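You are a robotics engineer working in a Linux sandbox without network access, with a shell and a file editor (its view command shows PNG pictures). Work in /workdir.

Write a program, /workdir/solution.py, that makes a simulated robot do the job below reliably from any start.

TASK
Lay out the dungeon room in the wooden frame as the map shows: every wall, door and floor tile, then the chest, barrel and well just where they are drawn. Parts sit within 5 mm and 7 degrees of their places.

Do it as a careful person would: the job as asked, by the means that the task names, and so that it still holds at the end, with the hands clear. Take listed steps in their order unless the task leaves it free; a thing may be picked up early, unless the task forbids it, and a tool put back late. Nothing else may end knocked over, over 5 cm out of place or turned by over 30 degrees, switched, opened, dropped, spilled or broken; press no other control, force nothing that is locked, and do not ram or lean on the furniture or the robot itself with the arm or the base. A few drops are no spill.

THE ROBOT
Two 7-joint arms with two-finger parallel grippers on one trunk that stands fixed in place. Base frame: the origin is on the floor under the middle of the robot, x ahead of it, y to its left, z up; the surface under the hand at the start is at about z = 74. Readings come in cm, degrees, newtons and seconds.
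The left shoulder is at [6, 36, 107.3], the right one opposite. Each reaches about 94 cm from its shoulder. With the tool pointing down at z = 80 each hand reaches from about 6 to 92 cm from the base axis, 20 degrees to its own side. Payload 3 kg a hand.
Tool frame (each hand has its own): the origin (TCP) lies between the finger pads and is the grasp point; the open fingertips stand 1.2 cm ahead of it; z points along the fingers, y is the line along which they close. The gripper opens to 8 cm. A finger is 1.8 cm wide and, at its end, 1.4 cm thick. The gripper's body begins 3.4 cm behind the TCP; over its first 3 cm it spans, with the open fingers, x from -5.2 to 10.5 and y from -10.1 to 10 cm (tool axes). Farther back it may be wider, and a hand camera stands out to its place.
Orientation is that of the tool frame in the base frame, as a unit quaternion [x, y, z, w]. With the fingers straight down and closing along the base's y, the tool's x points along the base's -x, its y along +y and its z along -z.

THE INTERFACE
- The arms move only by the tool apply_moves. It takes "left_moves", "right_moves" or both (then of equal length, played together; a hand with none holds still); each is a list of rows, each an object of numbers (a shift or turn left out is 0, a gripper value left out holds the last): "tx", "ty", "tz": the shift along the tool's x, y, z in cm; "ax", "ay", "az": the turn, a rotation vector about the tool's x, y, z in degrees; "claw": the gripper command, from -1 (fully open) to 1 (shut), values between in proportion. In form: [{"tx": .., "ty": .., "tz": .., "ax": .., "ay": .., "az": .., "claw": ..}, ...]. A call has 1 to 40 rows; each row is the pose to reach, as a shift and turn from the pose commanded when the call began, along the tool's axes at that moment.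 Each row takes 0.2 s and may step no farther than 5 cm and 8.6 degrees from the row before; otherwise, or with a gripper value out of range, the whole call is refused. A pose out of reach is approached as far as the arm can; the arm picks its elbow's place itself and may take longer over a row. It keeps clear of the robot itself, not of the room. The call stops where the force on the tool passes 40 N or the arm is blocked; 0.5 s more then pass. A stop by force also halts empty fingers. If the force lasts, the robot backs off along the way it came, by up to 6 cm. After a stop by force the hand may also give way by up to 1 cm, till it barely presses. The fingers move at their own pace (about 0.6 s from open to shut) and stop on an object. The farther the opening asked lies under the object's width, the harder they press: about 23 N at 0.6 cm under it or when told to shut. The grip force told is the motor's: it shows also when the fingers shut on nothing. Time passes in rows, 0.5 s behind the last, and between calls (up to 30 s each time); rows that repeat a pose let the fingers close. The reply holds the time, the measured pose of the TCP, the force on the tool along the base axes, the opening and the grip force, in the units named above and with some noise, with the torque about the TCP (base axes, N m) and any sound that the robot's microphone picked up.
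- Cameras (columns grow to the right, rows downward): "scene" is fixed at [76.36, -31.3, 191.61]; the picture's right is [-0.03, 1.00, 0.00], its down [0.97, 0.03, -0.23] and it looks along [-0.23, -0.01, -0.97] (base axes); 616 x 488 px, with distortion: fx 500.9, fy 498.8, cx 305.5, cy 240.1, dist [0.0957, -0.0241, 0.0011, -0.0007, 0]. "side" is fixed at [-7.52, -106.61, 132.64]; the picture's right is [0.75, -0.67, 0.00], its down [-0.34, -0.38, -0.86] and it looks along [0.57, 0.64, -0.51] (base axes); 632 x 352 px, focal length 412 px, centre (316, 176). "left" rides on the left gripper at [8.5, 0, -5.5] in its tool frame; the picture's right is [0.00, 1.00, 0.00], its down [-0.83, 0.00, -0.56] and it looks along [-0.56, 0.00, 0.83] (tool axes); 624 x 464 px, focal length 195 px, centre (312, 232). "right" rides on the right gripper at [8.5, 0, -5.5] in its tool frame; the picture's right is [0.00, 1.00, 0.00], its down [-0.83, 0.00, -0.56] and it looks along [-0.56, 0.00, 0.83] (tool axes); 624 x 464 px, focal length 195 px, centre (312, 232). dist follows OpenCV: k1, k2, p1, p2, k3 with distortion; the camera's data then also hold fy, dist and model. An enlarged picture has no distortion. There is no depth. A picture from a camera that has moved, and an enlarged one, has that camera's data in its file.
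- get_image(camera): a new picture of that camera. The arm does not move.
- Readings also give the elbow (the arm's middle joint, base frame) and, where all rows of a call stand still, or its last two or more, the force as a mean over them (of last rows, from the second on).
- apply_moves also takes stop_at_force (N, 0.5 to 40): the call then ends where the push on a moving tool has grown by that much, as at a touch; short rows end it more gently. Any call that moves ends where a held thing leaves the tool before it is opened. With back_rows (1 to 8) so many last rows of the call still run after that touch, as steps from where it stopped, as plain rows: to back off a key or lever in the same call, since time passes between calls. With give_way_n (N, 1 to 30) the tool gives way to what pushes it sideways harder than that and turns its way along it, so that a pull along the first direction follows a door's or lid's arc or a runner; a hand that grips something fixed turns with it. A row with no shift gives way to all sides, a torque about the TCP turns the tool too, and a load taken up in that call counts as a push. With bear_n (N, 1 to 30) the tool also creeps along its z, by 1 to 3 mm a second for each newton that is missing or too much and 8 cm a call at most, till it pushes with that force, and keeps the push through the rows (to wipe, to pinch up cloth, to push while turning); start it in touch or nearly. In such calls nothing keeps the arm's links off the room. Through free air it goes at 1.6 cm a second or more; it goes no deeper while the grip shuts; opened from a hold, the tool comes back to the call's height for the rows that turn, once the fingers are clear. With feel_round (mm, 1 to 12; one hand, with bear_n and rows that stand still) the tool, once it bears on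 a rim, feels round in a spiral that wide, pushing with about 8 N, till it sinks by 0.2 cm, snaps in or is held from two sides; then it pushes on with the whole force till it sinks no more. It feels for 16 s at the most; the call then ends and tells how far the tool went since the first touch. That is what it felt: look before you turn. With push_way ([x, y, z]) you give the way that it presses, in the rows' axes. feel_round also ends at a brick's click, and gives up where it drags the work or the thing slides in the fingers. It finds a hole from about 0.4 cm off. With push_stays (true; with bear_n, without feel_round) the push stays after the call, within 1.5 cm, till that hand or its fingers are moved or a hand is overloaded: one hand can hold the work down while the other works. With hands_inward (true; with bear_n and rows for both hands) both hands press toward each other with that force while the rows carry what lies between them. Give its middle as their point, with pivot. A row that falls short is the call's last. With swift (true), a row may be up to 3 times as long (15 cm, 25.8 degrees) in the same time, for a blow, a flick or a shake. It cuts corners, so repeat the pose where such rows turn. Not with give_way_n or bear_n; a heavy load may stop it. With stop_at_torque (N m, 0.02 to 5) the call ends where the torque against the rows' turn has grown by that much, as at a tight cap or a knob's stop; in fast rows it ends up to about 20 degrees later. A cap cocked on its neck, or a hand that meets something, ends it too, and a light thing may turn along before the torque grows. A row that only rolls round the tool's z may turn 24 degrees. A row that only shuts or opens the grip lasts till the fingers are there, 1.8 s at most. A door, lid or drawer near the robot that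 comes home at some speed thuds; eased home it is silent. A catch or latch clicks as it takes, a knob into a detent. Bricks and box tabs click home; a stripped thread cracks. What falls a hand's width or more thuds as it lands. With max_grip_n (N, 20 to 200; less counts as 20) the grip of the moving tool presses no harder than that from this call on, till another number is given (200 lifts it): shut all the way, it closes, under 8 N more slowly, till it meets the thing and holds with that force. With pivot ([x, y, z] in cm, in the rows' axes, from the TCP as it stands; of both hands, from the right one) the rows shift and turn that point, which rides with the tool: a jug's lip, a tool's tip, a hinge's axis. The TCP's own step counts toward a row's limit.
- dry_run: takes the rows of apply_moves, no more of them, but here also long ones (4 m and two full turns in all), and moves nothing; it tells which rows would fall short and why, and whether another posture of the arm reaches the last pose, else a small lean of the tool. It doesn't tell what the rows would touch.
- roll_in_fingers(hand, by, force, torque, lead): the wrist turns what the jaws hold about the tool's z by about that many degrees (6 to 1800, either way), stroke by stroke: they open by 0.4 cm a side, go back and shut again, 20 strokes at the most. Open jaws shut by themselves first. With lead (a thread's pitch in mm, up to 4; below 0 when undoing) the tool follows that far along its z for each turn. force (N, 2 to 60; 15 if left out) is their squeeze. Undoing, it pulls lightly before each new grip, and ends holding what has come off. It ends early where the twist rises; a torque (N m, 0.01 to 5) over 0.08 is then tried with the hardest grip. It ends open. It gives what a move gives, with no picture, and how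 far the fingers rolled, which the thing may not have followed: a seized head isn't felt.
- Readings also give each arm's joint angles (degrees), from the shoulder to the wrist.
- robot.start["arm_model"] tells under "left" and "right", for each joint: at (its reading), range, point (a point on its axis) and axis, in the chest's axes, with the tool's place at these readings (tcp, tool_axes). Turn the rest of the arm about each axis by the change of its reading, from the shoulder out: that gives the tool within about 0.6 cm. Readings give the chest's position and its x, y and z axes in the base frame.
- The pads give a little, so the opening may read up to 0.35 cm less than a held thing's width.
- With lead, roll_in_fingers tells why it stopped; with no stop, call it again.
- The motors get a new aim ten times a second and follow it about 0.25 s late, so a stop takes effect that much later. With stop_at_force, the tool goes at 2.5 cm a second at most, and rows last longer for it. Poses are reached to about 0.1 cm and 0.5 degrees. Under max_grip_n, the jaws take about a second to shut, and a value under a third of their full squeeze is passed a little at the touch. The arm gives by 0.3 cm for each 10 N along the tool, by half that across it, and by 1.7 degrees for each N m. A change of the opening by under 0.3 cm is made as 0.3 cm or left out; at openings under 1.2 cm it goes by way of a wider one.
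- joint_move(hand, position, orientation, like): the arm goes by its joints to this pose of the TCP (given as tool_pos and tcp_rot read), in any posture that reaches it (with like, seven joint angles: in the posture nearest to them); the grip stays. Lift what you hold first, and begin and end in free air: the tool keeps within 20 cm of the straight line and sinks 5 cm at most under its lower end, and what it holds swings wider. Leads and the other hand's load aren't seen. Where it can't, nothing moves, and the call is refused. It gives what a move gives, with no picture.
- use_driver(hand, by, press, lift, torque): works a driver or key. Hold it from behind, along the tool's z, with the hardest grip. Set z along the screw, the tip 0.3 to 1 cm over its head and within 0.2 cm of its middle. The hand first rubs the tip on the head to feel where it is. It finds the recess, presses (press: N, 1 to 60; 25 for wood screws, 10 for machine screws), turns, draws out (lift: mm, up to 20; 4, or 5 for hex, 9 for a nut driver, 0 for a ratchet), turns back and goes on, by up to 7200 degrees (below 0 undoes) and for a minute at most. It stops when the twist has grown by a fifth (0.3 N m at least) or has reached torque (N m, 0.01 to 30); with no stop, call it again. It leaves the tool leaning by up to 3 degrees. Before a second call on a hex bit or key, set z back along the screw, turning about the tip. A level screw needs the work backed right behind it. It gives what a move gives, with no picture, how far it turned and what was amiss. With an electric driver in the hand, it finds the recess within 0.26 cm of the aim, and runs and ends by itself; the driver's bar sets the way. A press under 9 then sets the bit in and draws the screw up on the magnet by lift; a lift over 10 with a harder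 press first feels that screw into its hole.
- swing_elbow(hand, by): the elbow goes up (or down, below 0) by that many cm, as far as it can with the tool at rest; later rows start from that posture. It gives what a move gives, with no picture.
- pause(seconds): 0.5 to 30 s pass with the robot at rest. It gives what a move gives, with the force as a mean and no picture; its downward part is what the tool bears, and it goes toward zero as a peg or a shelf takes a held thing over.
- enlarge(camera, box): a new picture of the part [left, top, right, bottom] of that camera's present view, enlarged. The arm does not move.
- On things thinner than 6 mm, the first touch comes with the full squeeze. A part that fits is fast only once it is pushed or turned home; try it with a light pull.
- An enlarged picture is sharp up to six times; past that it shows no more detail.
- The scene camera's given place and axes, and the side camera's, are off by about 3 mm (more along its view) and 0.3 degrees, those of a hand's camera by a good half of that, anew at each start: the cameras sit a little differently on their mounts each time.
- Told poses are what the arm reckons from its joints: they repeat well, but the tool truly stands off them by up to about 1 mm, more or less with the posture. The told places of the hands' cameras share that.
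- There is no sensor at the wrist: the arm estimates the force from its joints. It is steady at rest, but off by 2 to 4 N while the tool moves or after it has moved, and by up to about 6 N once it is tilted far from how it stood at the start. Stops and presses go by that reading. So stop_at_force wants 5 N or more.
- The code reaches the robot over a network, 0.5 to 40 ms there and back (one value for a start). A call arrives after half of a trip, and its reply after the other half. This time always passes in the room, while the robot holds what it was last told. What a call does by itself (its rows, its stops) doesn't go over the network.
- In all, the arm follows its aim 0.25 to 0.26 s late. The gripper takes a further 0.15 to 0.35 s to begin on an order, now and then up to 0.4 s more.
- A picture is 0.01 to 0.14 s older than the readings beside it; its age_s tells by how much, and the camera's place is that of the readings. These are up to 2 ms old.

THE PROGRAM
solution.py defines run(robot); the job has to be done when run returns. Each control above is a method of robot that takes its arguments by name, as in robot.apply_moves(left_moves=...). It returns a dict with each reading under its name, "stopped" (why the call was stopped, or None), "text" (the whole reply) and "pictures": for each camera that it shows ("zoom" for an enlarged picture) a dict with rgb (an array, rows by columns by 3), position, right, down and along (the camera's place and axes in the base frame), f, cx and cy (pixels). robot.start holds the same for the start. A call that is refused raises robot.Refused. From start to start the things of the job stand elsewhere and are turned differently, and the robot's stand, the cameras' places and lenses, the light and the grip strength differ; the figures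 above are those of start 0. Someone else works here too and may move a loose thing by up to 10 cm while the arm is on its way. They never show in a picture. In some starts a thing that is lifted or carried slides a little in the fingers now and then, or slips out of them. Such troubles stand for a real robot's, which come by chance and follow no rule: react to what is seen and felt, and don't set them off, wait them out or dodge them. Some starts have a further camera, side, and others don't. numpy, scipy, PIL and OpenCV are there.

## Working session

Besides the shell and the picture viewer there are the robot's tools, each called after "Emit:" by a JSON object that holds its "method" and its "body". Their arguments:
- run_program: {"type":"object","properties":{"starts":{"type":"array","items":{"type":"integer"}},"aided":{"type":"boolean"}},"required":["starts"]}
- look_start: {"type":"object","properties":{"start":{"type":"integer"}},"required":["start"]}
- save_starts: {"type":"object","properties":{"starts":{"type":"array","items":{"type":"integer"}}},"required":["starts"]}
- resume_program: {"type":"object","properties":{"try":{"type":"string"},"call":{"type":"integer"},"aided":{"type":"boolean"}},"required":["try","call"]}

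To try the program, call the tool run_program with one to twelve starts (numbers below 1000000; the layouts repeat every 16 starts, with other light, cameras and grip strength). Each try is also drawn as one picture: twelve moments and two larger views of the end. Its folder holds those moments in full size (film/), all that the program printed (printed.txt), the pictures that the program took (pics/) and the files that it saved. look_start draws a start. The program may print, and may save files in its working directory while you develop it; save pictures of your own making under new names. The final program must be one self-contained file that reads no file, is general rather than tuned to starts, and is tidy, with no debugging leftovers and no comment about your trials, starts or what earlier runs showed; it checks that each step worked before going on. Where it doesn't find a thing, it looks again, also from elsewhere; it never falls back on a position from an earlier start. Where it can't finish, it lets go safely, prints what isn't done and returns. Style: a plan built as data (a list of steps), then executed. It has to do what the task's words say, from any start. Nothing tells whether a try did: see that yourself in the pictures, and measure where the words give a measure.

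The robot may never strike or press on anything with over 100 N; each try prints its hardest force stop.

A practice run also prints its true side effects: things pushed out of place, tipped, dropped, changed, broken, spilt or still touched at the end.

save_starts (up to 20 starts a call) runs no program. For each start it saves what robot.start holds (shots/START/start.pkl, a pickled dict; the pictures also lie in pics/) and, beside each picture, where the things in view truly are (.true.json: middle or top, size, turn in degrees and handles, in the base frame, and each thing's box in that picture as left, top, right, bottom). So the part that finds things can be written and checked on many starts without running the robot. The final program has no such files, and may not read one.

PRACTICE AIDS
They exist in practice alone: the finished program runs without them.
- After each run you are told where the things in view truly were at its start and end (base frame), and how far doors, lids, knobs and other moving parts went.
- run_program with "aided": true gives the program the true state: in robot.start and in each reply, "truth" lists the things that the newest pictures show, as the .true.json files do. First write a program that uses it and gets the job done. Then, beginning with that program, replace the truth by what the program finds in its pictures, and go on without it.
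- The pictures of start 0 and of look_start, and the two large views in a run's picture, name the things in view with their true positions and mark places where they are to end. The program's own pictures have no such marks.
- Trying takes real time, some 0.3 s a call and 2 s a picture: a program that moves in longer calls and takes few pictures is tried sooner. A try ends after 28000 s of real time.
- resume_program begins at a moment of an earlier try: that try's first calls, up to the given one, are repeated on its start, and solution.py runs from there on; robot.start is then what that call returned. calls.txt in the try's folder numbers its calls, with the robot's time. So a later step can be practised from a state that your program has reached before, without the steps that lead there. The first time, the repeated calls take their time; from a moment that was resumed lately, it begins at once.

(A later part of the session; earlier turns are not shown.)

```bash
cd /workdir && cat src/j_plan.py src/k_work.py
```

```text
# ---------------------------------------------------------------------------- the plan

PITCH = TILE - 0.02         # tiles are laid edge to edge about the middle of the frame
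FINGER_ROOM = 2.2           # the last floor tile is set down this far out, then pushed home
IN_PLACE = (0.38, 0.3, 5.5)  # how far off its place a piece may seem: sideways, upward, turned


class Step:
    patience = 10               # how often it is tried before the job is given up


@dataclass(frozen=True)
class Recover(Step):
    """Empty the hand and look closely wherever something went wrong."""
    patience = 30

    def __str__(self):
        return "recovering"


@dataclass(frozen=True)
class Survey(Step):
    """Find the pieces on the mat."""
    patience = 4

    def __str__(self):
        return "finding the pieces"


@dataclass(frozen=True)
class Tidy(Step):
    """Stand the pieces that have fallen on the mat again."""

    def __str__(self):
        return "picking up what fell"


@dataclass(frozen=True)
class KeepInReach(Step):
    """Move a prop if the finished walls would stand in the way of taking it."""
    kind: str

    def __str__(self):
        return f"keeping the {self.kind} in reach"


@dataclass(frozen=True)
class Lay(Step):
    """Put a piece of this kind at (x, y, z, yaw) of the frame."""
    kind: str
    place: tuple
    outward: tuple = (0, 0)     # from where a tile comes up against those before it
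    aside: tuple = (0.0, 0.0)   # how far off its place it is set down, to be pushed from there

    def __str__(self):
        return f"the {self.kind} at ({self.place[0]:.1f}, {self.place[1]:.1f})"


@dataclass(frozen=True)
class Push(Step):
    """Slide a floor tile home if it lies off its place."""
    lay: Lay

    def __str__(self):
        return f"pushing {self.lay} home"


@dataclass(frozen=True)
class Check(Step):
    """Look the finished room over."""

    def __str__(self):
        return "the last check"


def tile_at(drawing, row, column, aside=(0.0, 0.0)):
    """The step that lays the tile of one cell."""
    middle = np.array([row, column]) - (CELLS - 1) / 2
    border = np.where(np.abs(middle) > CELLS / 2 - 1, np.sign(middle), 0)
    door = (row, column) in drawing.doors
    facing = np.degrees(np.arctan2(border[1], border[0]))
    if border.all():
        kind, yaw = "door corner" if door else "corner", facing - 135
    elif border.any():
        kind, yaw = "door" if door else "wall", facing - 90
    else:
        kind, yaw = "grate" if (row, column) in drawing.grates else "flagstone", 0.0
    return Lay(kind, (*middle * PITCH, 0.0, yaw), tuple(np.sign(middle)), aside)


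def build_plan(drawing):
    """Floor first, while the fingers still fit beside it; then sides, corners and props."""
    floor = [(2, 2), (2, 1), (1, 2), (1, 1, (0.0, -FINGER_ROOM))]
    sides = [(3, 1), (3, 2), (2, 0), (1, 0), (2, 3), (1, 3), (0, 1), (0, 2)]
    corner_cells = [(3, 0), (3, 3), (0, 0), (0, 3)]
    return [Recover(), Survey(), Tidy(),
            *joined((lay, Push(lay)) for lay in (tile_at(drawing, *cell) for cell in floor)),
            *(KeepInReach(kind) for kind in PROPS),
            *(tile_at(drawing, *cell) for cell in sides + corner_cells),
            *(Lay(kind, (x, y, PAVING, yaw)) for kind in PROPS for x, y, yaw in [drawing.props[kind]]),
            Check()]


def ways_in(step, scene):
    """The ways to bring a piece into the frame: from outside, low, and against its neighbours."""
    def out(pose, offset):
        return shifted(*scene.frame.pose[:3, :2] @ offset) @ pose

    def tipped(pose, rise, angle):
        return raised(pose, rise) @ about((0, -HALF, 0), shifted(turn=(angle, 0, 0)))

    form, outward = FORMS[step.kind], np.array(step.outward, float)
    offsets = [(2.0, 2.0), (0.45, 2.0), (2.0, 0.45)] if form in (STRAIGHT, CORNER) else []
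    ways = []
    for turn in range(0, 360, form.period or 90):
        place = out(scene.in_frame(step.place), step.aside) @ upright(yaw=turn)
        if form is STRAIGHT:
            # Tipped inward, its floor meets the tiles inside while its wall still clears the rim.
            ends = [(tipped(place, 0.5, max(angle, 5)), tipped(place, 0, angle), angle / 4)
                    for angle in (0, 2.5, 5, 8)]
        else:
            ends = [(raised(place, RIM + 0.3 if form is CORNER else 0.35), place, 0.0)]
        for (low, last, cost), offset in itertools.product(
                ends, offsets + [(0.45, 0.45), (0.45, 0.0), (0.0, 0.45), (0.0, 0.0)]):
            far = out(at_height(low, place[2, 3] + RIM + HEADROOM + 0.1), outward * offset)
            near = out(low, outward * np.minimum(offset, 0.45))
            inner = carried(near, form.probes + 0.3 * np.sign(form.probes) * (1, 1, 0))
            if all(piece.gap_to(inner) > -0.12 for piece in scene.laid):
                ways.append(Way([far, near, low, last], cost + (4 - sum(offset)) / 5 + 2 * offset.count(0),
                                out(np.eye(4), outward)[:3, 3], place[2, 3]))
    return ways


# ---------------------------------------------------------------------------- looking and handling

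def orient(arm, eye):
    """Find and measure the frame and the map. Returns the scene and what the map shows."""
    def look_from(pose, points=None):
        if stopped := arm.move(pose):
            raise Stuck(stopped)
        arm.square_elbow()
        return eye.look(points)

    for x, y in ((48, -36), (50, -22), (48, -50), (56, -36)):
        views = [look_from(hand_pose((x, y, TABLE_ABOUT + 28)))]
        frame = find_frame(views[0])
        if frame is not None:
            break
    else:
        raise Stuck("the frame was not found")
    rim = carried(frame, corners(grown(FRAME.blocks[0], 0.8)))
    for yaw, x, lean in ((-90, 0, 0), (0, -4, -28), (0, 0, 0), (90, 0, 0), (180, 0, 0)):
        views.append(look_from(frame @ hand_pose((x, 0, 14), yaw, lean), rim))
    for x, y, z in ((-5, 6, 29), (-9, 0, 27), (-7, 14, 27), (-7, -8, 30)):
        views.append(look_from(frame @ hand_pose((x, y, z), 0, 40)))
        frame, eye.correction, misfit = calibrate(views, frame)
        board = find_board(views[-1])
        if board is not None and misfit < 0.6:
            view = eye.look(carried(board, PLAN_CORNERS * 1.15))
            board = find_board(view)
            if board is not None and (drawing := read_map(view, board)):
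                return Scene(frame, board), drawing
    raise Stuck("the map could not be read")


@dataclass
class Hold:
    """A piece in the fingers."""
    piece: Body
    grasp: Grasp
    hand: np.ndarray        # the hand's pose in the piece's axes, as last seen
    skin: Skin = None


class Worker:
    """Looks at pieces and handles them, and keeps the scene up to date."""

    # Where the hand looks over the mat from: radius and bearing from the shoulder, turn and lean.
    LOOKOUTS = ([(34, bearing, 0, 0) for bearing in (-56, -28, 0, 28, 56)]
                + [(52, bearing, 0, 0) for bearing in (48, 18, -18, -48)]
                + [(64, -36, 0, 0), (64, 32, 0, 0)]
                + [(74, bearing, 180, -18) for bearing in (35, 17, -20, -38)])

    def __init__(self, arm, eye, scene):
        self.arm, self.eye, self.scene = arm, eye, scene
        self.planner = Planner(scene, arm)
        self.hold = None

    def lost(self, piece, what):
        """Note that the piece has to be looked for. Returns the trouble to raise."""
        self.scene.lose(piece)
        return Trouble(f"the {piece.kind} {what}", piece.middle)

    # ---- moving

    def feel(self):
        """Keep the held piece with the hand, and notice when it is gone."""
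        if hold := self.hold:
            hold.piece.pose = self.arm.pose @ inverse(hold.hand)
            if self.arm.opening < hold.grasp.width - 0.65 or self.arm.dropped:
                self.hold = None
                raise self.lost(hold.piece, "slipped out of the fingers")

    def press(self, *goals, **options):
        """Move where a stop is no trouble. Returns why it stopped early, or None."""
        stopped = self.arm.move(*goals, **options)
        self.feel()
        return stopped

    def move(self, *goals, **options):
        if stopped := self.press(*goals, **options):
            raise Trouble(stopped, self.arm.pose[:3, 3])

    def go(self, goal, opening=None):
        if self.arm.wound and not self.hold:
            self.travel(self.arm.home, opening)
            self.arm.unwind()
        self.travel(goal, opening)

    def travel(self, goal, opening):
        load = self.hold and self.hold.piece
        poses = self.planner.route(goal, max(self.arm.opening, opening or 0), load)
        if poses is None:
            raise Trouble("there is no free way for the hand")
        self.move(*poses, opening=opening, step=2.8 if load else 4.5)
        self.arm.square_elbow()
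        self.feel()

    def rise(self):
        """Go straight up till the fingers are over the walls."""
        clear = self.scene.table + FRAME_FLOOR + WALL_TOP + TIP + 0.8
        if self.arm.pose[2, 3] < clear:
            self.move(at_height(self.arm.pose, clear), step=1.5)

    # ---- looking

    def look_from(self, poses, points=None):
        """A view from the first of these poses that the hand can get to, or None."""
        for pose in poses:
            if self.planner.is_free(pose, 2.5) and self.planner.route(pose, WIDE_OPEN):
                self.go(pose, WIDE_OPEN)
                return self.eye.look(points)
        return None

    def close_up(self, piece, margin=1.0):
        return self.eye.look(carried(piece.pose, corners(grown(piece.form.bounds, margin))))

    def look_over_mat(self, shift):
        arm, table = self.arm, self.scene.table
        views = [self.look_from(hand_pose(arm.around(radius - back, bearing + shift, table + z),
                                          bearing + shift + turn, lean)
                                for back, z in ((0, 26), (4, 30)))
                 for radius, bearing, turn, lean in self.LOOKOUTS]
        return [view for view in views if view]

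    def look_at_faces(self, piece, side):
        """A view in which a face of the piece's wall shows, or None."""
        return self.look_from(piece.pose @ upright(yaw=side * yaw) @ hand_pose((x, 0, 13), 0, lean)
                              for x, lean in ((-1, 0), (2, -15), (-6, 20), (7, -35))
                              for yaw in (90, 60, -90, -120))

    def inspect(self, place):
        """Measure the heights around a place from three sides, and revise the scene by them."""
        arm, relief = self.arm, Relief(self.scene.table)
        bearing = arm.bearing(place)
        radius = np.clip(length((place - arm.shoulder)[:2]), 34, 70)
        turns = sorted((-90, 20, 130), reverse=bool(arm.roll(arm.pose) > 0))
        for turn in turns:
            first = self.look_from(hand_pose(arm.around(radius - back, bearing, relief.table + 16 + up),
                                             bearing + turn)
                                   for back, up in ((0, 0), (3, 1), (6, 2), (10, 4), (15, 6)))
            if first:
                middle, views = arm.pose, [first]
                for x, y in ((-1.0, 1.75), (-1.0, -1.75), (2.0, 0.0)):
                    self.move(middle @ shifted(x, y))
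                    views.append(self.eye.look())
                relief.add(views)
        if relief.views:
            self.scene.revise(relief, place)

    def confirm(self, piece, view):
        """See that the piece, and those by it, stand as they are thought to."""
        scene, before = self.scene, piece.pose
        if scene.fit(piece, [view], (0.5, 0.25, 0.15)) < 0.55:
            piece.pose = before
            if not piece.inspected:
                raise self.lost(piece, "is not where it was seen")
        elif not piece.inspected and (spot := scene.surprise(view, piece.place)) is not None:
            piece.inspected = True
            raise Trouble(f"something by the {piece.kind} has moved", spot)

    def look_at_held(self):
        view = self.close_up(self.hold.piece)
        self.feel()
        return view

    def shifted_too_far(self):
        self.press(self.arm.pose)
        return Trouble(f"the {self.hold.piece.kind} has shifted too far in the fingers")

    def watch(self):
        """See how the held tile lies in the fingers now."""
        hold, view = self.hold, self.look_at_held()
        pose, likeness = hold.skin.find(view, hold.piece, *Skin.IN_FINGERS)
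        if likeness < Skin.ALIKE:
            raise self.shifted_too_far()
        hold.piece.pose, hold.hand = pose, inverse(pose) @ view.hand

    def find_again(self, piece, skin):
        """See where a piece that was let go lies now."""
        pose, likeness = skin.find(self.close_up(piece), piece, *Skin.LET_GO)
        if likeness < Skin.ALIKE:
            raise self.lost(piece, "is not where it was left")
        piece.pose = pose

    # ---- handling

    def take(self, piece, grasp):
        arm, scene = self.arm, self.scene
        self.go(self.planner.backed_off(piece.pose @ grasp.before), grasp.opening)
        if scene.on_mat(piece):
            self.confirm(piece, self.eye.look())
        piece.inspected, hand = False, piece.pose @ grasp.before
        above = self.planner.backed_off(hand)
        if not (stopped := arm.move(above, above, hand, stop_at_force=10)):
            arm.grip(0)
        if stopped or not -0.45 < arm.opening - grasp.width < 0.35:
            arm.grip(grasp.opening)
            arm.move(above, step=1.5)
            raise self.lost(piece, "was not between the fingers")
        scene.loose.remove(piece)
        self.hold = Hold(piece, grasp, grasp.pose)
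        if not grasp.square:
            self.feel()

    def memorise(self):
        """Measure the piece that was just gripped on the mat, and note how it looks."""
        hold = self.hold
        view = self.close_up(hold.piece)
        if self.scene.fit(hold.piece, [view], (0.4, 0.2, 0.1)) < 0.55:
            self.let_go()
            raise self.lost(hold.piece, "is not gripped as planned")
        hold.hand, hold.skin = inverse(hold.piece.pose) @ view.hand, Skin(view, hold.piece)

    def let_go(self):
        hold, self.hold = self.hold, None
        self.scene.loose.append(hold.piece)
        self.arm.grip(min(hold.grasp.width + 0.8, WIDE_OPEN))
        self.rise()

    def seat(self, way, bias):
        """Bring the held piece down a way into the frame. Returns whether it sits at the end."""
        hold = self.hold
        self.watch()
        if not self.planner.allows(hold, way):
            raise Trouble(f"the {hold.piece.kind} has turned too far in the fingers")
        far, near, low, last = (shifted(*bias * way.outward) @ pose for pose in way.hands(hold.hand))
        self.press(far, far, near, near, low, low, last, raised(last, -0.08), step=0.3, stop_at_force=9)
        self.watch()
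        return hold.piece.is_at(way.poses[-1], 0.3, 0.22, 4.0)

    def put_tile(self, way):
        """Set the held tile into the frame, let it go and see that it stays."""
        hold, piece = self.hold, self.hold.piece
        self.memorise()
        self.go(way.hands(hold.hand)[0])
        for bias in (0.0, 0.1, -0.1, 0.0):
            if self.seat(way, bias):
                break
            far = way.hands(hold.hand)[0]
            self.move(*[at_height(self.arm.pose, far[2, 3])] * 2, far, step=0.5)
        else:
            raise Trouble(f"the {piece.kind} does not go down", piece.place)
        self.let_go()
        piece.pose = upright(*piece.place[:2], way.level, yaw_of(piece.pose))
        self.find_again(piece, hold.skin)

    def put_prop(self, way):
        """Stand the held prop in the room, let it go and see where it stays."""
        hold, prop = self.hold, self.hold.piece
        self.memorise()
        above, *_, last = way.hands(hold.hand)
        self.go(above)
        colours = self.scene.colours(prop, [self.look_at_held()])
        if colours.overlap(prop.pose, colours.views) < Colours.ALIKE:
            raise self.shifted_too_far()
        self.press(above, above, raised(last, -0.08), step=0.3, stop_at_force=9)
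        self.let_go()
        prop.pose = way.poses[-1]
        overlap, prop.pose = self.scene.colours(prop, [self.close_up(prop, 2.0)]).fitted(prop.pose)
        if overlap < Colours.ALIKE or not prop.is_at(way.poses[-1], *IN_PLACE):
            raise self.lost(prop, "does not stand where it was left")

    def put_down(self, way):
        """Lower the held piece onto the mat, let it go and see how it stands."""
        piece, (above, last) = self.hold.piece, way.hands(self.hold.hand)
        self.go(above)
        self.press(raised(last, -0.3), step=0.25, stop_at_force=8)
        self.let_go()
        piece.pose = way.poses[-1]
        if tilt_of(piece.pose) > 1:
            raise self.lost(piece, "is let go on its edge or side")
        self.confirm(piece, self.close_up(piece, 2.5))

    def carry_out(self, move):
        try:
            self.take(move.piece, move.grasp)
            put_in = self.put_prop if move.piece.kind in PROPS else self.put_tile
            (put_in if move.way.precise else self.put_down)(move.way)
        except Trouble:
            self.planner.setbacks[move.piece, move.grasp.approach] += 1
            raise

    def set_aside(self, piece):
        """Move the piece to a free spot; or first what is in the way of that."""
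        for _ in range(4):
            move = self.planner.move_aside(piece)
            if move is None:
                break
            if not move.blockers:
                return self.carry_out(move)
            piece = move.blockers[0]
        self.drag(piece)
        raise self.lost(piece, "could not be taken where it lay")

    def drag(self, piece):
        """Put a fingertip on the piece and draw it into the open, if that can be done."""
        if not (drag := self.planner.drag(piece)):
            return
        (hand, shift), before = drag, piece.middle
        self.go(self.planner.backed_off(hand), WIDE_OPEN)
        if self.scene.on_mat(piece):
            self.confirm(piece, self.eye.look())
        hand = shifted(*piece.middle - before) @ hand
        above = self.planner.backed_off(hand)
        self.move(above, above, raised(hand, 0.6), stop_at_force=10)
        self.press(raised(hand, -0.6), step=0.1, stop_at_force=6)
        hand = raised(self.arm.pose, -0.12)
        self.press(hand, hand, shifted(*shift) @ hand, step=0.4, stop_at_force=20)
        piece.pose = shifted(*(self.arm.pose - hand)[:2, 3]) @ piece.pose
        self.move(raised(self.arm.pose, 0.6), self.planner.backed_off(self.arm.pose), step=1.0)

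    def lay_down(self):
        """Put the held piece on a free spot of the mat, as near to upright as the hand allows."""
        piece = self.hold.piece
        for landing in landings(piece):
            ways = sorted(self.planner.ways_aside(piece, landing),
                          key=lambda way: way.cost + length(turn_of(inverse(piece.pose) @ way.poses[0])) / 90)
            for way in ways:
                if hand_tilt(way.hands(self.hold.hand)[0]) < 62 and self.planner.allows(self.hold, way):
                    return self.put_down(way)
        self.put_down_here()
        raise self.lost(piece, "found no room on the mat")

    def put_down_here(self):
        """Lower the held piece till it meets something, and let it go."""
        self.press(raised(self.arm.pose, self.scene.table - self.hold.piece.bottom),
                   step=0.25, stop_at_force=6)
        self.let_go()

    def push(self, tile, goal):
        """Slide a floor tile with the fingertips, along the side on which it is farthest off."""
        miss = goal[:3, 3] - tile.place
        direction = max((side * goal[:3, axis] for axis in (0, 1) for side in (-1, 1)), key=miss.dot)
        tips = tile.place - direction * (HALF + 0.9) + (0.25 + TIP) * UP
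        shift = direction * (direction @ miss)
        for turn in (0, 180):
            yaw = np.degrees(np.arctan2(direction[1], direction[0])) + turn
            start, end = hand_pose(tips - 0.6 * direction, yaw), hand_pose(tips + shift, yaw)
            blockers = self.scene.blockers(hands([start], 1.5), -0.1)
            if blockers is not None and self.arm.leeway(start) > 0:
                break
        else:
            raise self.lost(tile, "cannot be pushed where it lies")
        if blockers:
            return self.set_aside(blockers[0])
        self.go(raised(start, 3.0), 1.5)
        skin = Skin(self.close_up(tile), tile)
        self.move(start, stop_at_force=10)
        self.press(end, step=0.25, stop_at_force=10)
        back = shifted(*-0.4 * direction) @ self.arm.pose
        self.move(back, back, raised(back, 3.0), step=1.0)
        tile.pose = shifted(*tile.place + shift - goal[:3, 3]) @ goal @ upright(
            yaw=90 * round(yaw_of(inverse(goal) @ tile.pose) / 90))
        self.find_again(tile, skin)
```

```bash
cd /workdir && cat src/l_job.py src/h_scene.py
```

```text
# ---------------------------------------------------------------------------- executing the plan

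class Job:
    """Always does the first step of the plan that is not done; a step may come undone again."""

    def __init__(self, worker, plan):
        self.worker, self.scene, self.plan = worker, worker.scene, plan
        self.lays = [step for step in plan if isinstance(step, Lay)]
        self.pieces = {}            # for each Lay, the piece that was put there
        self.doubts = []            # places that have to be inspected
        self.tried, self.finished = set(), set()
        self.attempts = Counter()   # for each step, while so many pieces are laid
        self.actions = {Recover: self.recover, Survey: self.survey, Tidy: self.tidy, Lay: self.lay,
                        Push: self.push, KeepInReach: self.keep_in_reach, Check: self.check}

    def is_done(self, step):
        match step:
            case Recover():
                return not (self.worker.hold or self.doubts)
            case Survey():
                return not self.wanted() - self.stock()
            case Tidy():
                return not self.scene.astray()
            case Lay():
                return self.pieces.get(step) in self.scene.laid
            case Push(lay):
                return self.is_done(lay) and self.pieces[lay].is_at(self.goal(lay), 0.36, 0.3, 5)
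        return step in self.finished

    def undone(self):
        return [step for step in self.plan if not self.is_done(step)]

    def goal(self, lay):
        return self.scene.in_frame(lay.place)

    def wanted(self):
        return Counter(lay.kind for lay in self.lays if not self.is_done(lay))

    def stock(self):
        return Counter(piece.kind for piece in self.scene.loose)

    def execute(self):
        while undone := self.undone():
            step = undone[0]
            self.tried.add(step)
            self.attempts[step, len(self.scene.laid)] += 1
            if self.attempts[step, len(self.scene.laid)] > step.patience:
                raise Stuck(f"{step} failed too often")
            try:
                self.actions[type(step)](step)
            except (Trouble, self.worker.arm.robot.Refused) as trouble:
                print(f"{step}: {trouble}")
                if getattr(trouble, "place", None) is not None:
                    self.doubts.append(trouble.place)
            self.accept()

    def accept(self):
        """Count the pieces as laid that are seen to lie where a step has tried to put them."""
        for lay in self.lays:
            bounds = (FINGER_ROOM + 1, 0.3, 15) if Push(lay) in self.plan else IN_PLACE
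            for piece in self.scene.loose:
                if (lay in self.tried and not self.is_done(lay) and piece.kind == lay.kind
                        and piece.is_at(self.goal(lay), *bounds)):
                    self.scene.loose.remove(piece)
                    self.scene.laid.append(piece)
                    self.pieces = {other: own for other, own in self.pieces.items() if own is not piece}
                    self.pieces[lay] = piece

    def recover(self, _):
        if self.worker.hold:
            return self.worker.lay_down()
        self.worker.rise()
        place = self.doubts[0]
        self.doubts = [other for other in self.doubts if length((other - place)[:2]) > 6]
        self.worker.inspect(place)

    def survey(self, step):
        """Look over the whole mat, and again at what is unclear; inspect what may be missing."""
        worker, scene = self.worker, self.scene
        views = worker.look_over_mat((0, 6, -6)[(self.attempts[step, len(scene.laid)] - 1) % 3])
        for side in (1, -1, 0):
            scene.recognise(views)
            missing, surplus = self.wanted() - self.stock(), self.stock() - self.wanted()
            unclear = [piece for piece in scene.loose if piece.kind is None or piece.doubtful
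                       or (side < 0 and missing and piece.kind in surplus)]
            if not side or not (unclear or missing):
                break
            views += filter(None, [worker.look_at_faces(piece, side) for piece in unclear])
        if missing:
            strangers = joined(sorted((piece for piece in scene.loose if piece.kind == kind),
                                      key=attrgetter("match"))[:count] for kind, count in surplus.items())
            scene.loose = [piece for piece in scene.loose if piece not in strangers]
            scene.lost = [Body(FORMS[kind], np.eye(4), kind) for kind in missing.elements()]
            self.doubts += [piece.place for piece in strangers or [scene.frame]]

    def tidy(self, _):
        self.worker.set_aside(max(self.scene.astray(), key=attrgetter("bottom")))

    def lay(self, step):
        worker = self.worker
        pieces = [piece for piece in self.scene.loose if piece.kind == step.kind]
        move = worker.planner.best_move(pieces, ways_in(step, self.scene))
        if move is None:
            worker.set_aside(max(pieces, key=lambda piece: worker.arm.leeway(hand_pose(piece.place))))
        elif move.blockers:
            worker.set_aside(move.blockers[0])
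        else:
            worker.carry_out(move)

    def push(self, step):
        self.worker.push(self.pieces[step.lay], self.goal(step.lay))

    def keep_in_reach(self, step):
        finished = Scene(self.scene.frame.pose, self.scene.board.pose)
        finished.laid = [Body(FORMS[lay.kind], self.goal(lay)) for lay in self.lays if lay.kind not in PROPS]
        planner = Planner(finished, self.worker.arm)
        prop = next(piece for piece in self.scene.loose if piece.kind == step.kind)
        if planner.best_move([prop], planner.ways_aside(prop)):
            self.finished.add(step)
        else:
            self.worker.set_aside(prop)

    def check(self, step):
        for prop in [piece for piece in self.scene.laid if piece.kind in PROPS]:
            self.scene.lose(prop)
        self.worker.inspect(self.scene.frame.place)
        self.accept()
        if self.undone() == [step]:
            self.finished.add(step)


def run(robot):
    arm, job = Arm(robot, "right"), None
    try:
        other = Arm(robot, "left")
        other.move(hand_pose((32, min(other.pose[1, 3], 20), 112)), hand_pose((30, 34, 112)))
        eye = Eye(robot, arm)
        scene, drawing = orient(arm, eye)
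        job = Job(Worker(arm, eye, scene), build_plan(drawing))
        job.execute()
        print("The room is laid out.")
    except (Stuck, robot.Refused) as reason:
        print(f"Stopped: {reason}. Not done:", "; ".join(map(str, job.undone())) if job else "everything")
    with suppress(Trouble, robot.Refused):
        if job and job.worker.hold:
            job.worker.put_down_here()
    arm.move(at_height(arm.pose, max(arm.pose[2, 3], TABLE_ABOUT + 16)), hand_pose((45, -36, 102)))


# ---------------------------------------------------------------------------- the scene

class Scene:
    """What stands where, and what the hand would touch there."""

    def __init__(self, frame, board):
        self.frame, self.board = Body(FRAME, frame, "frame"), Body(MAP, board, "map")
        self.loose, self.laid, self.lost = [], [], []

    @property
    def table(self):
        return self.frame.place[2] - FRAME_FLOOR

    @property
    def bodies(self):
        return [self.frame, self.board, *self.laid, *self.loose]

    def in_frame(self, place):
        return self.frame.pose @ upright(*place)

    def on_mat(self, piece):
        return abs(piece.bottom - self.table) < 0.02 and any(
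            rest[2, :3] @ piece.pose[2, :3] > 0.9999 for rest in piece.form.rests)

    def astray(self):
        """The loose pieces that do not stand upright on the mat."""
        return [piece for piece in self.loose if tilt_of(piece.pose) > 1 or not self.on_mat(piece)]

    def lose(self, piece):
        """Note that the piece is somewhere about its pose, but no longer known to be there."""
        for pieces in (self.loose, self.laid, self.lost):
            if piece in pieces:
                pieces.remove(piece)
        if piece.kind:
            self.lost.append(piece)

    def known(self, view, others=()):
        """1 where the view would show the mat if no loose piece but the others lay there."""
        bodies = [self.frame, self.board, *self.laid, *others]
        hidden = cv2.dilate(view.cover(joined(body.solids for body in bodies)), disc(2))
        return view.clear * view.over_mat * (1 - hidden)

    def recognise(self, views):
        """Find the pieces that stand on the mat anew."""
        astray = self.astray()
        masked = [(view, self.known(view, astray)) for view in views]
        found = recognise(masked, Hull(masked, MAT_LOW, MAT_HIGH, self.table))
        self.loose, self.lost = astray + found, []
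        for piece in found:
            showing = [view for view in views if view.shows(piece.place)]
            piece.match = self.fit(piece, showing, (0.25, 0.15))
            piece.kind = kind_of(piece, showing, self.besides(piece) + self.laid + [self.board])

    def settled(self, piece):
        """The piece's pose, put exactly on the mat if it very nearly rests there."""
        pose = piece.pose
        if not piece.form.period:
            pose = pose @ upright(yaw=np.degrees(np.arctan2(-pose[2, 0], pose[2, 1])))
        rest = max(piece.form.rests, key=lambda rest: rest[2, :3] @ pose[2, :3])
        level = Body(piece.form, upright(yaw=yaw_of(pose @ inverse(rest))) @ rest)
        level.pose = shifted(*(piece.middle - level.middle)[:2], self.table - level.bottom) @ level.pose
        fits = (tilt_of(pose @ inverse(rest)) < (7 if piece.kind not in PROPS else 20)
                and abs(level.middle[2] - piece.middle[2]) < 0.35
                and self.frame.gap_to(carried(level.pose, piece.form.probes)) > 0)
        return level.pose if fits else pose

    def best_guess(self, piece, relief, place):
        """How well the relief near the place shows a lost piece, and in which pose."""
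        views = [(view, self.known(view, self.loose)) for view in relief.views]
        blank = [np.zeros(view.solid.shape, np.uint8) for view in relief.views]
        merits = [(-np.inf, None)]
        for guess, heap in relief.guesses(piece, self.bodies, place):
            guess.pose = self.settled(guess)
            if self.on_mat(guess):
                fit_piece(guess, views, (0.4, 0.2))
            merits.append((relief.merit(guess, heap, self.bodies) - 0.06 * len(piece.form.faces[0])
                           + explained(guess, views, blank) / GRAIN ** 2 / len(views), guess))
        return max(merits, key=first_item)

    def level_under(self, point):
        column = point - np.outer(np.arange(0, point[2] - self.table, 0.02), UP)
        solid = np.min([body.gaps_to(column) for body in self.bodies], 0) < 0
        return column[solid, 2].max(initial=self.table)

    def colours(self, prop, views, place=None):
        others = [body for body in self.bodies if body is not prop]
        return Colours(prop, views, others, prop.place if place is None else place)

    def search_by_colour(self, prop, views, place):
        """How well the views show a lost prop near the place, and in which pose."""
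        colours = self.colours(prop, views, place)
        guesses = joined(colours.guesses(spot, self.level_under(spot))
                         for spot in colours.spots(place, self.table))
        resting = sorted(map(colours.fitted, guesses), key=first_item)[-3:]
        leaning = [colours.fitted(pose, ANY_WAY) for _, pose in resting]
        return max([(overlap + 0.015 * (tilt_of(pose) < 1), pose) for overlap, pose in resting]
                   + [(overlap - 0.1, pose) for overlap, pose in leaning], key=first_item, default=(0, None))

    def found(self, piece, pose):
        piece.pose, piece.inspected = pose, True
        self.lost.remove(piece)
        self.loose.append(piece)

    def revise(self, relief, place):
        """Give up the poses that the relief contradicts, and find the lost pieces in it."""
        for piece in self.laid + self.loose:
            if length(piece.place - place) < 20 and relief.contradicts(piece):
                self.lose(piece)
        while props := [prop for prop in self.lost if prop.kind in PROPS]:
            overlap, pose, prop = max(((*self.search_by_colour(prop, relief.views, place), prop)
                                       for prop in props), key=first_item)
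            if overlap < Colours.ALIKE:
                break
            self.found(prop, pose)
        while stones := [piece for piece in self.lost if piece.form not in (CHEST, BARREL)]:
            merit, guess, piece = max(((*self.best_guess(piece, relief, place), piece)
                                       for piece in stones), key=first_item)
            if merit < 0:
                break
            guess.pose = relief.right_way_up(guess)
            if tilt_of(guess.pose) < 1:
                piece.kind = kind_of(guess, relief.views, self.bodies[1:]) or piece.kind
            self.found(piece, guess.pose)

    def besides(self, piece):
        return [other for other in self.loose if other is not piece]

    def fit(self, piece, views, reaches):
        usable = [(view, self.known(view, self.besides(piece))) for view in views]
        return fit_piece(piece, usable, reaches)

    def surprise(self, view, place):
        """A spot near the place where the view does not show what is thought to be there, or None."""
        scale = view.scale(place)
        expected = view.cover(joined(piece.solids for piece in self.loose))
        extra = (view.solid > 0.5) & (cv2.dilate(expected, disc(0.5 * scale)) == 0)
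        missing = (view.solid < 0.5) & (cv2.erode(expected, disc(0.4 * scale)) > 0)
        wrong = np.uint8((extra | missing) & (self.known(view) > 0))
        for blob in blobs(cv2.morphologyEx(wrong, cv2.MORPH_OPEN, disc(0.2 * scale)), 20):
            spot = view.on_level(np.argwhere(blob).mean(0)[::-1], self.table + 1)
            if length(spot - place) < 20 and blob.sum() > 0.8 * view.scale(spot) ** 2:
                return spot
        return None

    def blockers(self, bodies, margin=0.0, ignore=None):
        """The loose pieces that any of the bodies touches; None if one touches something fixed.

        A positive margin asks for that much room at least; a negative one forgives that much.
        """
        def room(usual):
            return max(usual, margin) if margin > 0 else usual + margin

        fixed = [(self.board, 0.5), (self.frame, 0.1)] + [(piece, 0.2) for piece in self.laid]
        for body in bodies:
            if body.edges[:, 2].min() < self.table + room(0.12):
                return None
            if any(body.touches(other, room(usual)) for other, usual in fixed):
                return None
        return [piece for piece in self.besides(ignore)
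                if any(body.touches(piece, room(0.35)) for body in bodies)]

    def free_spots(self, piece, arm):
        """Places on the mat with room for the hand around them, the best first."""
        spots = np.array([arm.around(radius, bearing, self.table) for radius, bearing
                          in lattice(spaced(33, 70, 3), spaced(-60, 60, 4))])
        spots = spots[(spots[:, 0] > MAT_LOW[0] + 10) & (spots[:, 1] > MAT_LOW[1] + 14)
                      & (spots[:, 1] < MAT_HIGH[1] - 14)]
        bodies = [self.frame, self.board, *self.besides(piece)]
        room = np.array([min(body.gap_to(spot[None] + UP) for body in bodies) for spot in spots])
        merit = np.minimum(room, 11.0) - 0.08 * length(spots - piece.place)
        merit[(room < 5) | (length(spots - piece.place) < 5)] = -np.inf
        return spots[spread_out(spots, merit, 8, 3)]


class Terrain:
    """The height of everything on the table, as a map in which all things are a little wider."""

    LOW, HIGH, STEP, COARSE = np.array([0.0, -120.0]), np.array([114.0, 48.0]), 0.25, 6
    NEIGHBOURS = [(1, 0), (0, 1), (1, 1), (1, -1), (2, 1), (1, 2), (2, -1), (1, -2)]

    def __init__(self, bodies, floor):
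        self.heights = np.full(((self.HIGH - self.LOW) / self.STEP).astype(int), floor, np.float32)
        points = np.vstack([carried(body.pose, body.form.shell) for body in bodies])
        np.maximum.at(self.heights, self.cells(points), points[:, 2].astype(np.float32))
        self.heights = cv2.dilate(self.heights, disc(0.75 / self.STEP))

    def cells(self, points):
        cells = np.round((points[:, :2] - self.LOW) / self.STEP).astype(int)
        return tuple(np.clip(cells, 0, np.subtract(self.heights.shape, 1)).T)

    def room_under(self, points):
        return (points[:, 2] - self.heights[self.cells(points)]).min()

    def track(self, ends, level, hand_over, arm):
        """A smooth line over the table between two points, around what rises above the level.

        What travels is about a tile wide at the bottom, and a hand wide from hand_over up.
        """
        step = self.STEP * self.COARSE
        coarse = self.heights[::self.COARSE, ::self.COARSE]
        climb = np.maximum(cv2.dilate(coarse, disc(3)), cv2.dilate(coarse, disc(7)) - hand_over) - level
        places = self.LOW + step * lattice(*map(np.arange, coarse.shape))
        radii = length(places - arm.shoulder[:2])
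        costs = (1 + 0.8 * np.maximum(climb.ravel(), 0) + np.maximum(np.abs(radii - 51) - 21, 0)
                 + 3 * np.maximum(MAT_LOW[0] + 8 - places[:, 0], 0))
        nodes = np.arange(coarse.size).reshape(coarse.shape)[:-2, 2:-2].ravel()
        onward = nodes + np.dot(self.NEIGHBOURS, (coarse.shape[1], 1))[:, None]
        weights = length(self.NEIGHBOURS)[:, None] * (costs[nodes] + costs[onward])
        graph = coo_matrix((weights.ravel(), (np.tile(nodes, len(onward)), onward.ravel())),
                           (coarse.size,) * 2)
        first, last = (length(places - end[:2]).argmin() for end in ends)
        before = dijkstra(graph, False, last, return_predecessors=True)[1]
        chain = [first]
        while before[chain[-1]] >= 0:
            chain.append(before[chain[-1]])
        line = np.vstack([ends[0][:2], places[chain[1:-1]], ends[1][:2]])
        line[1:-1] = (line[:-2] + 2 * line[1:-1] + line[2:]) / 4
        return line
```

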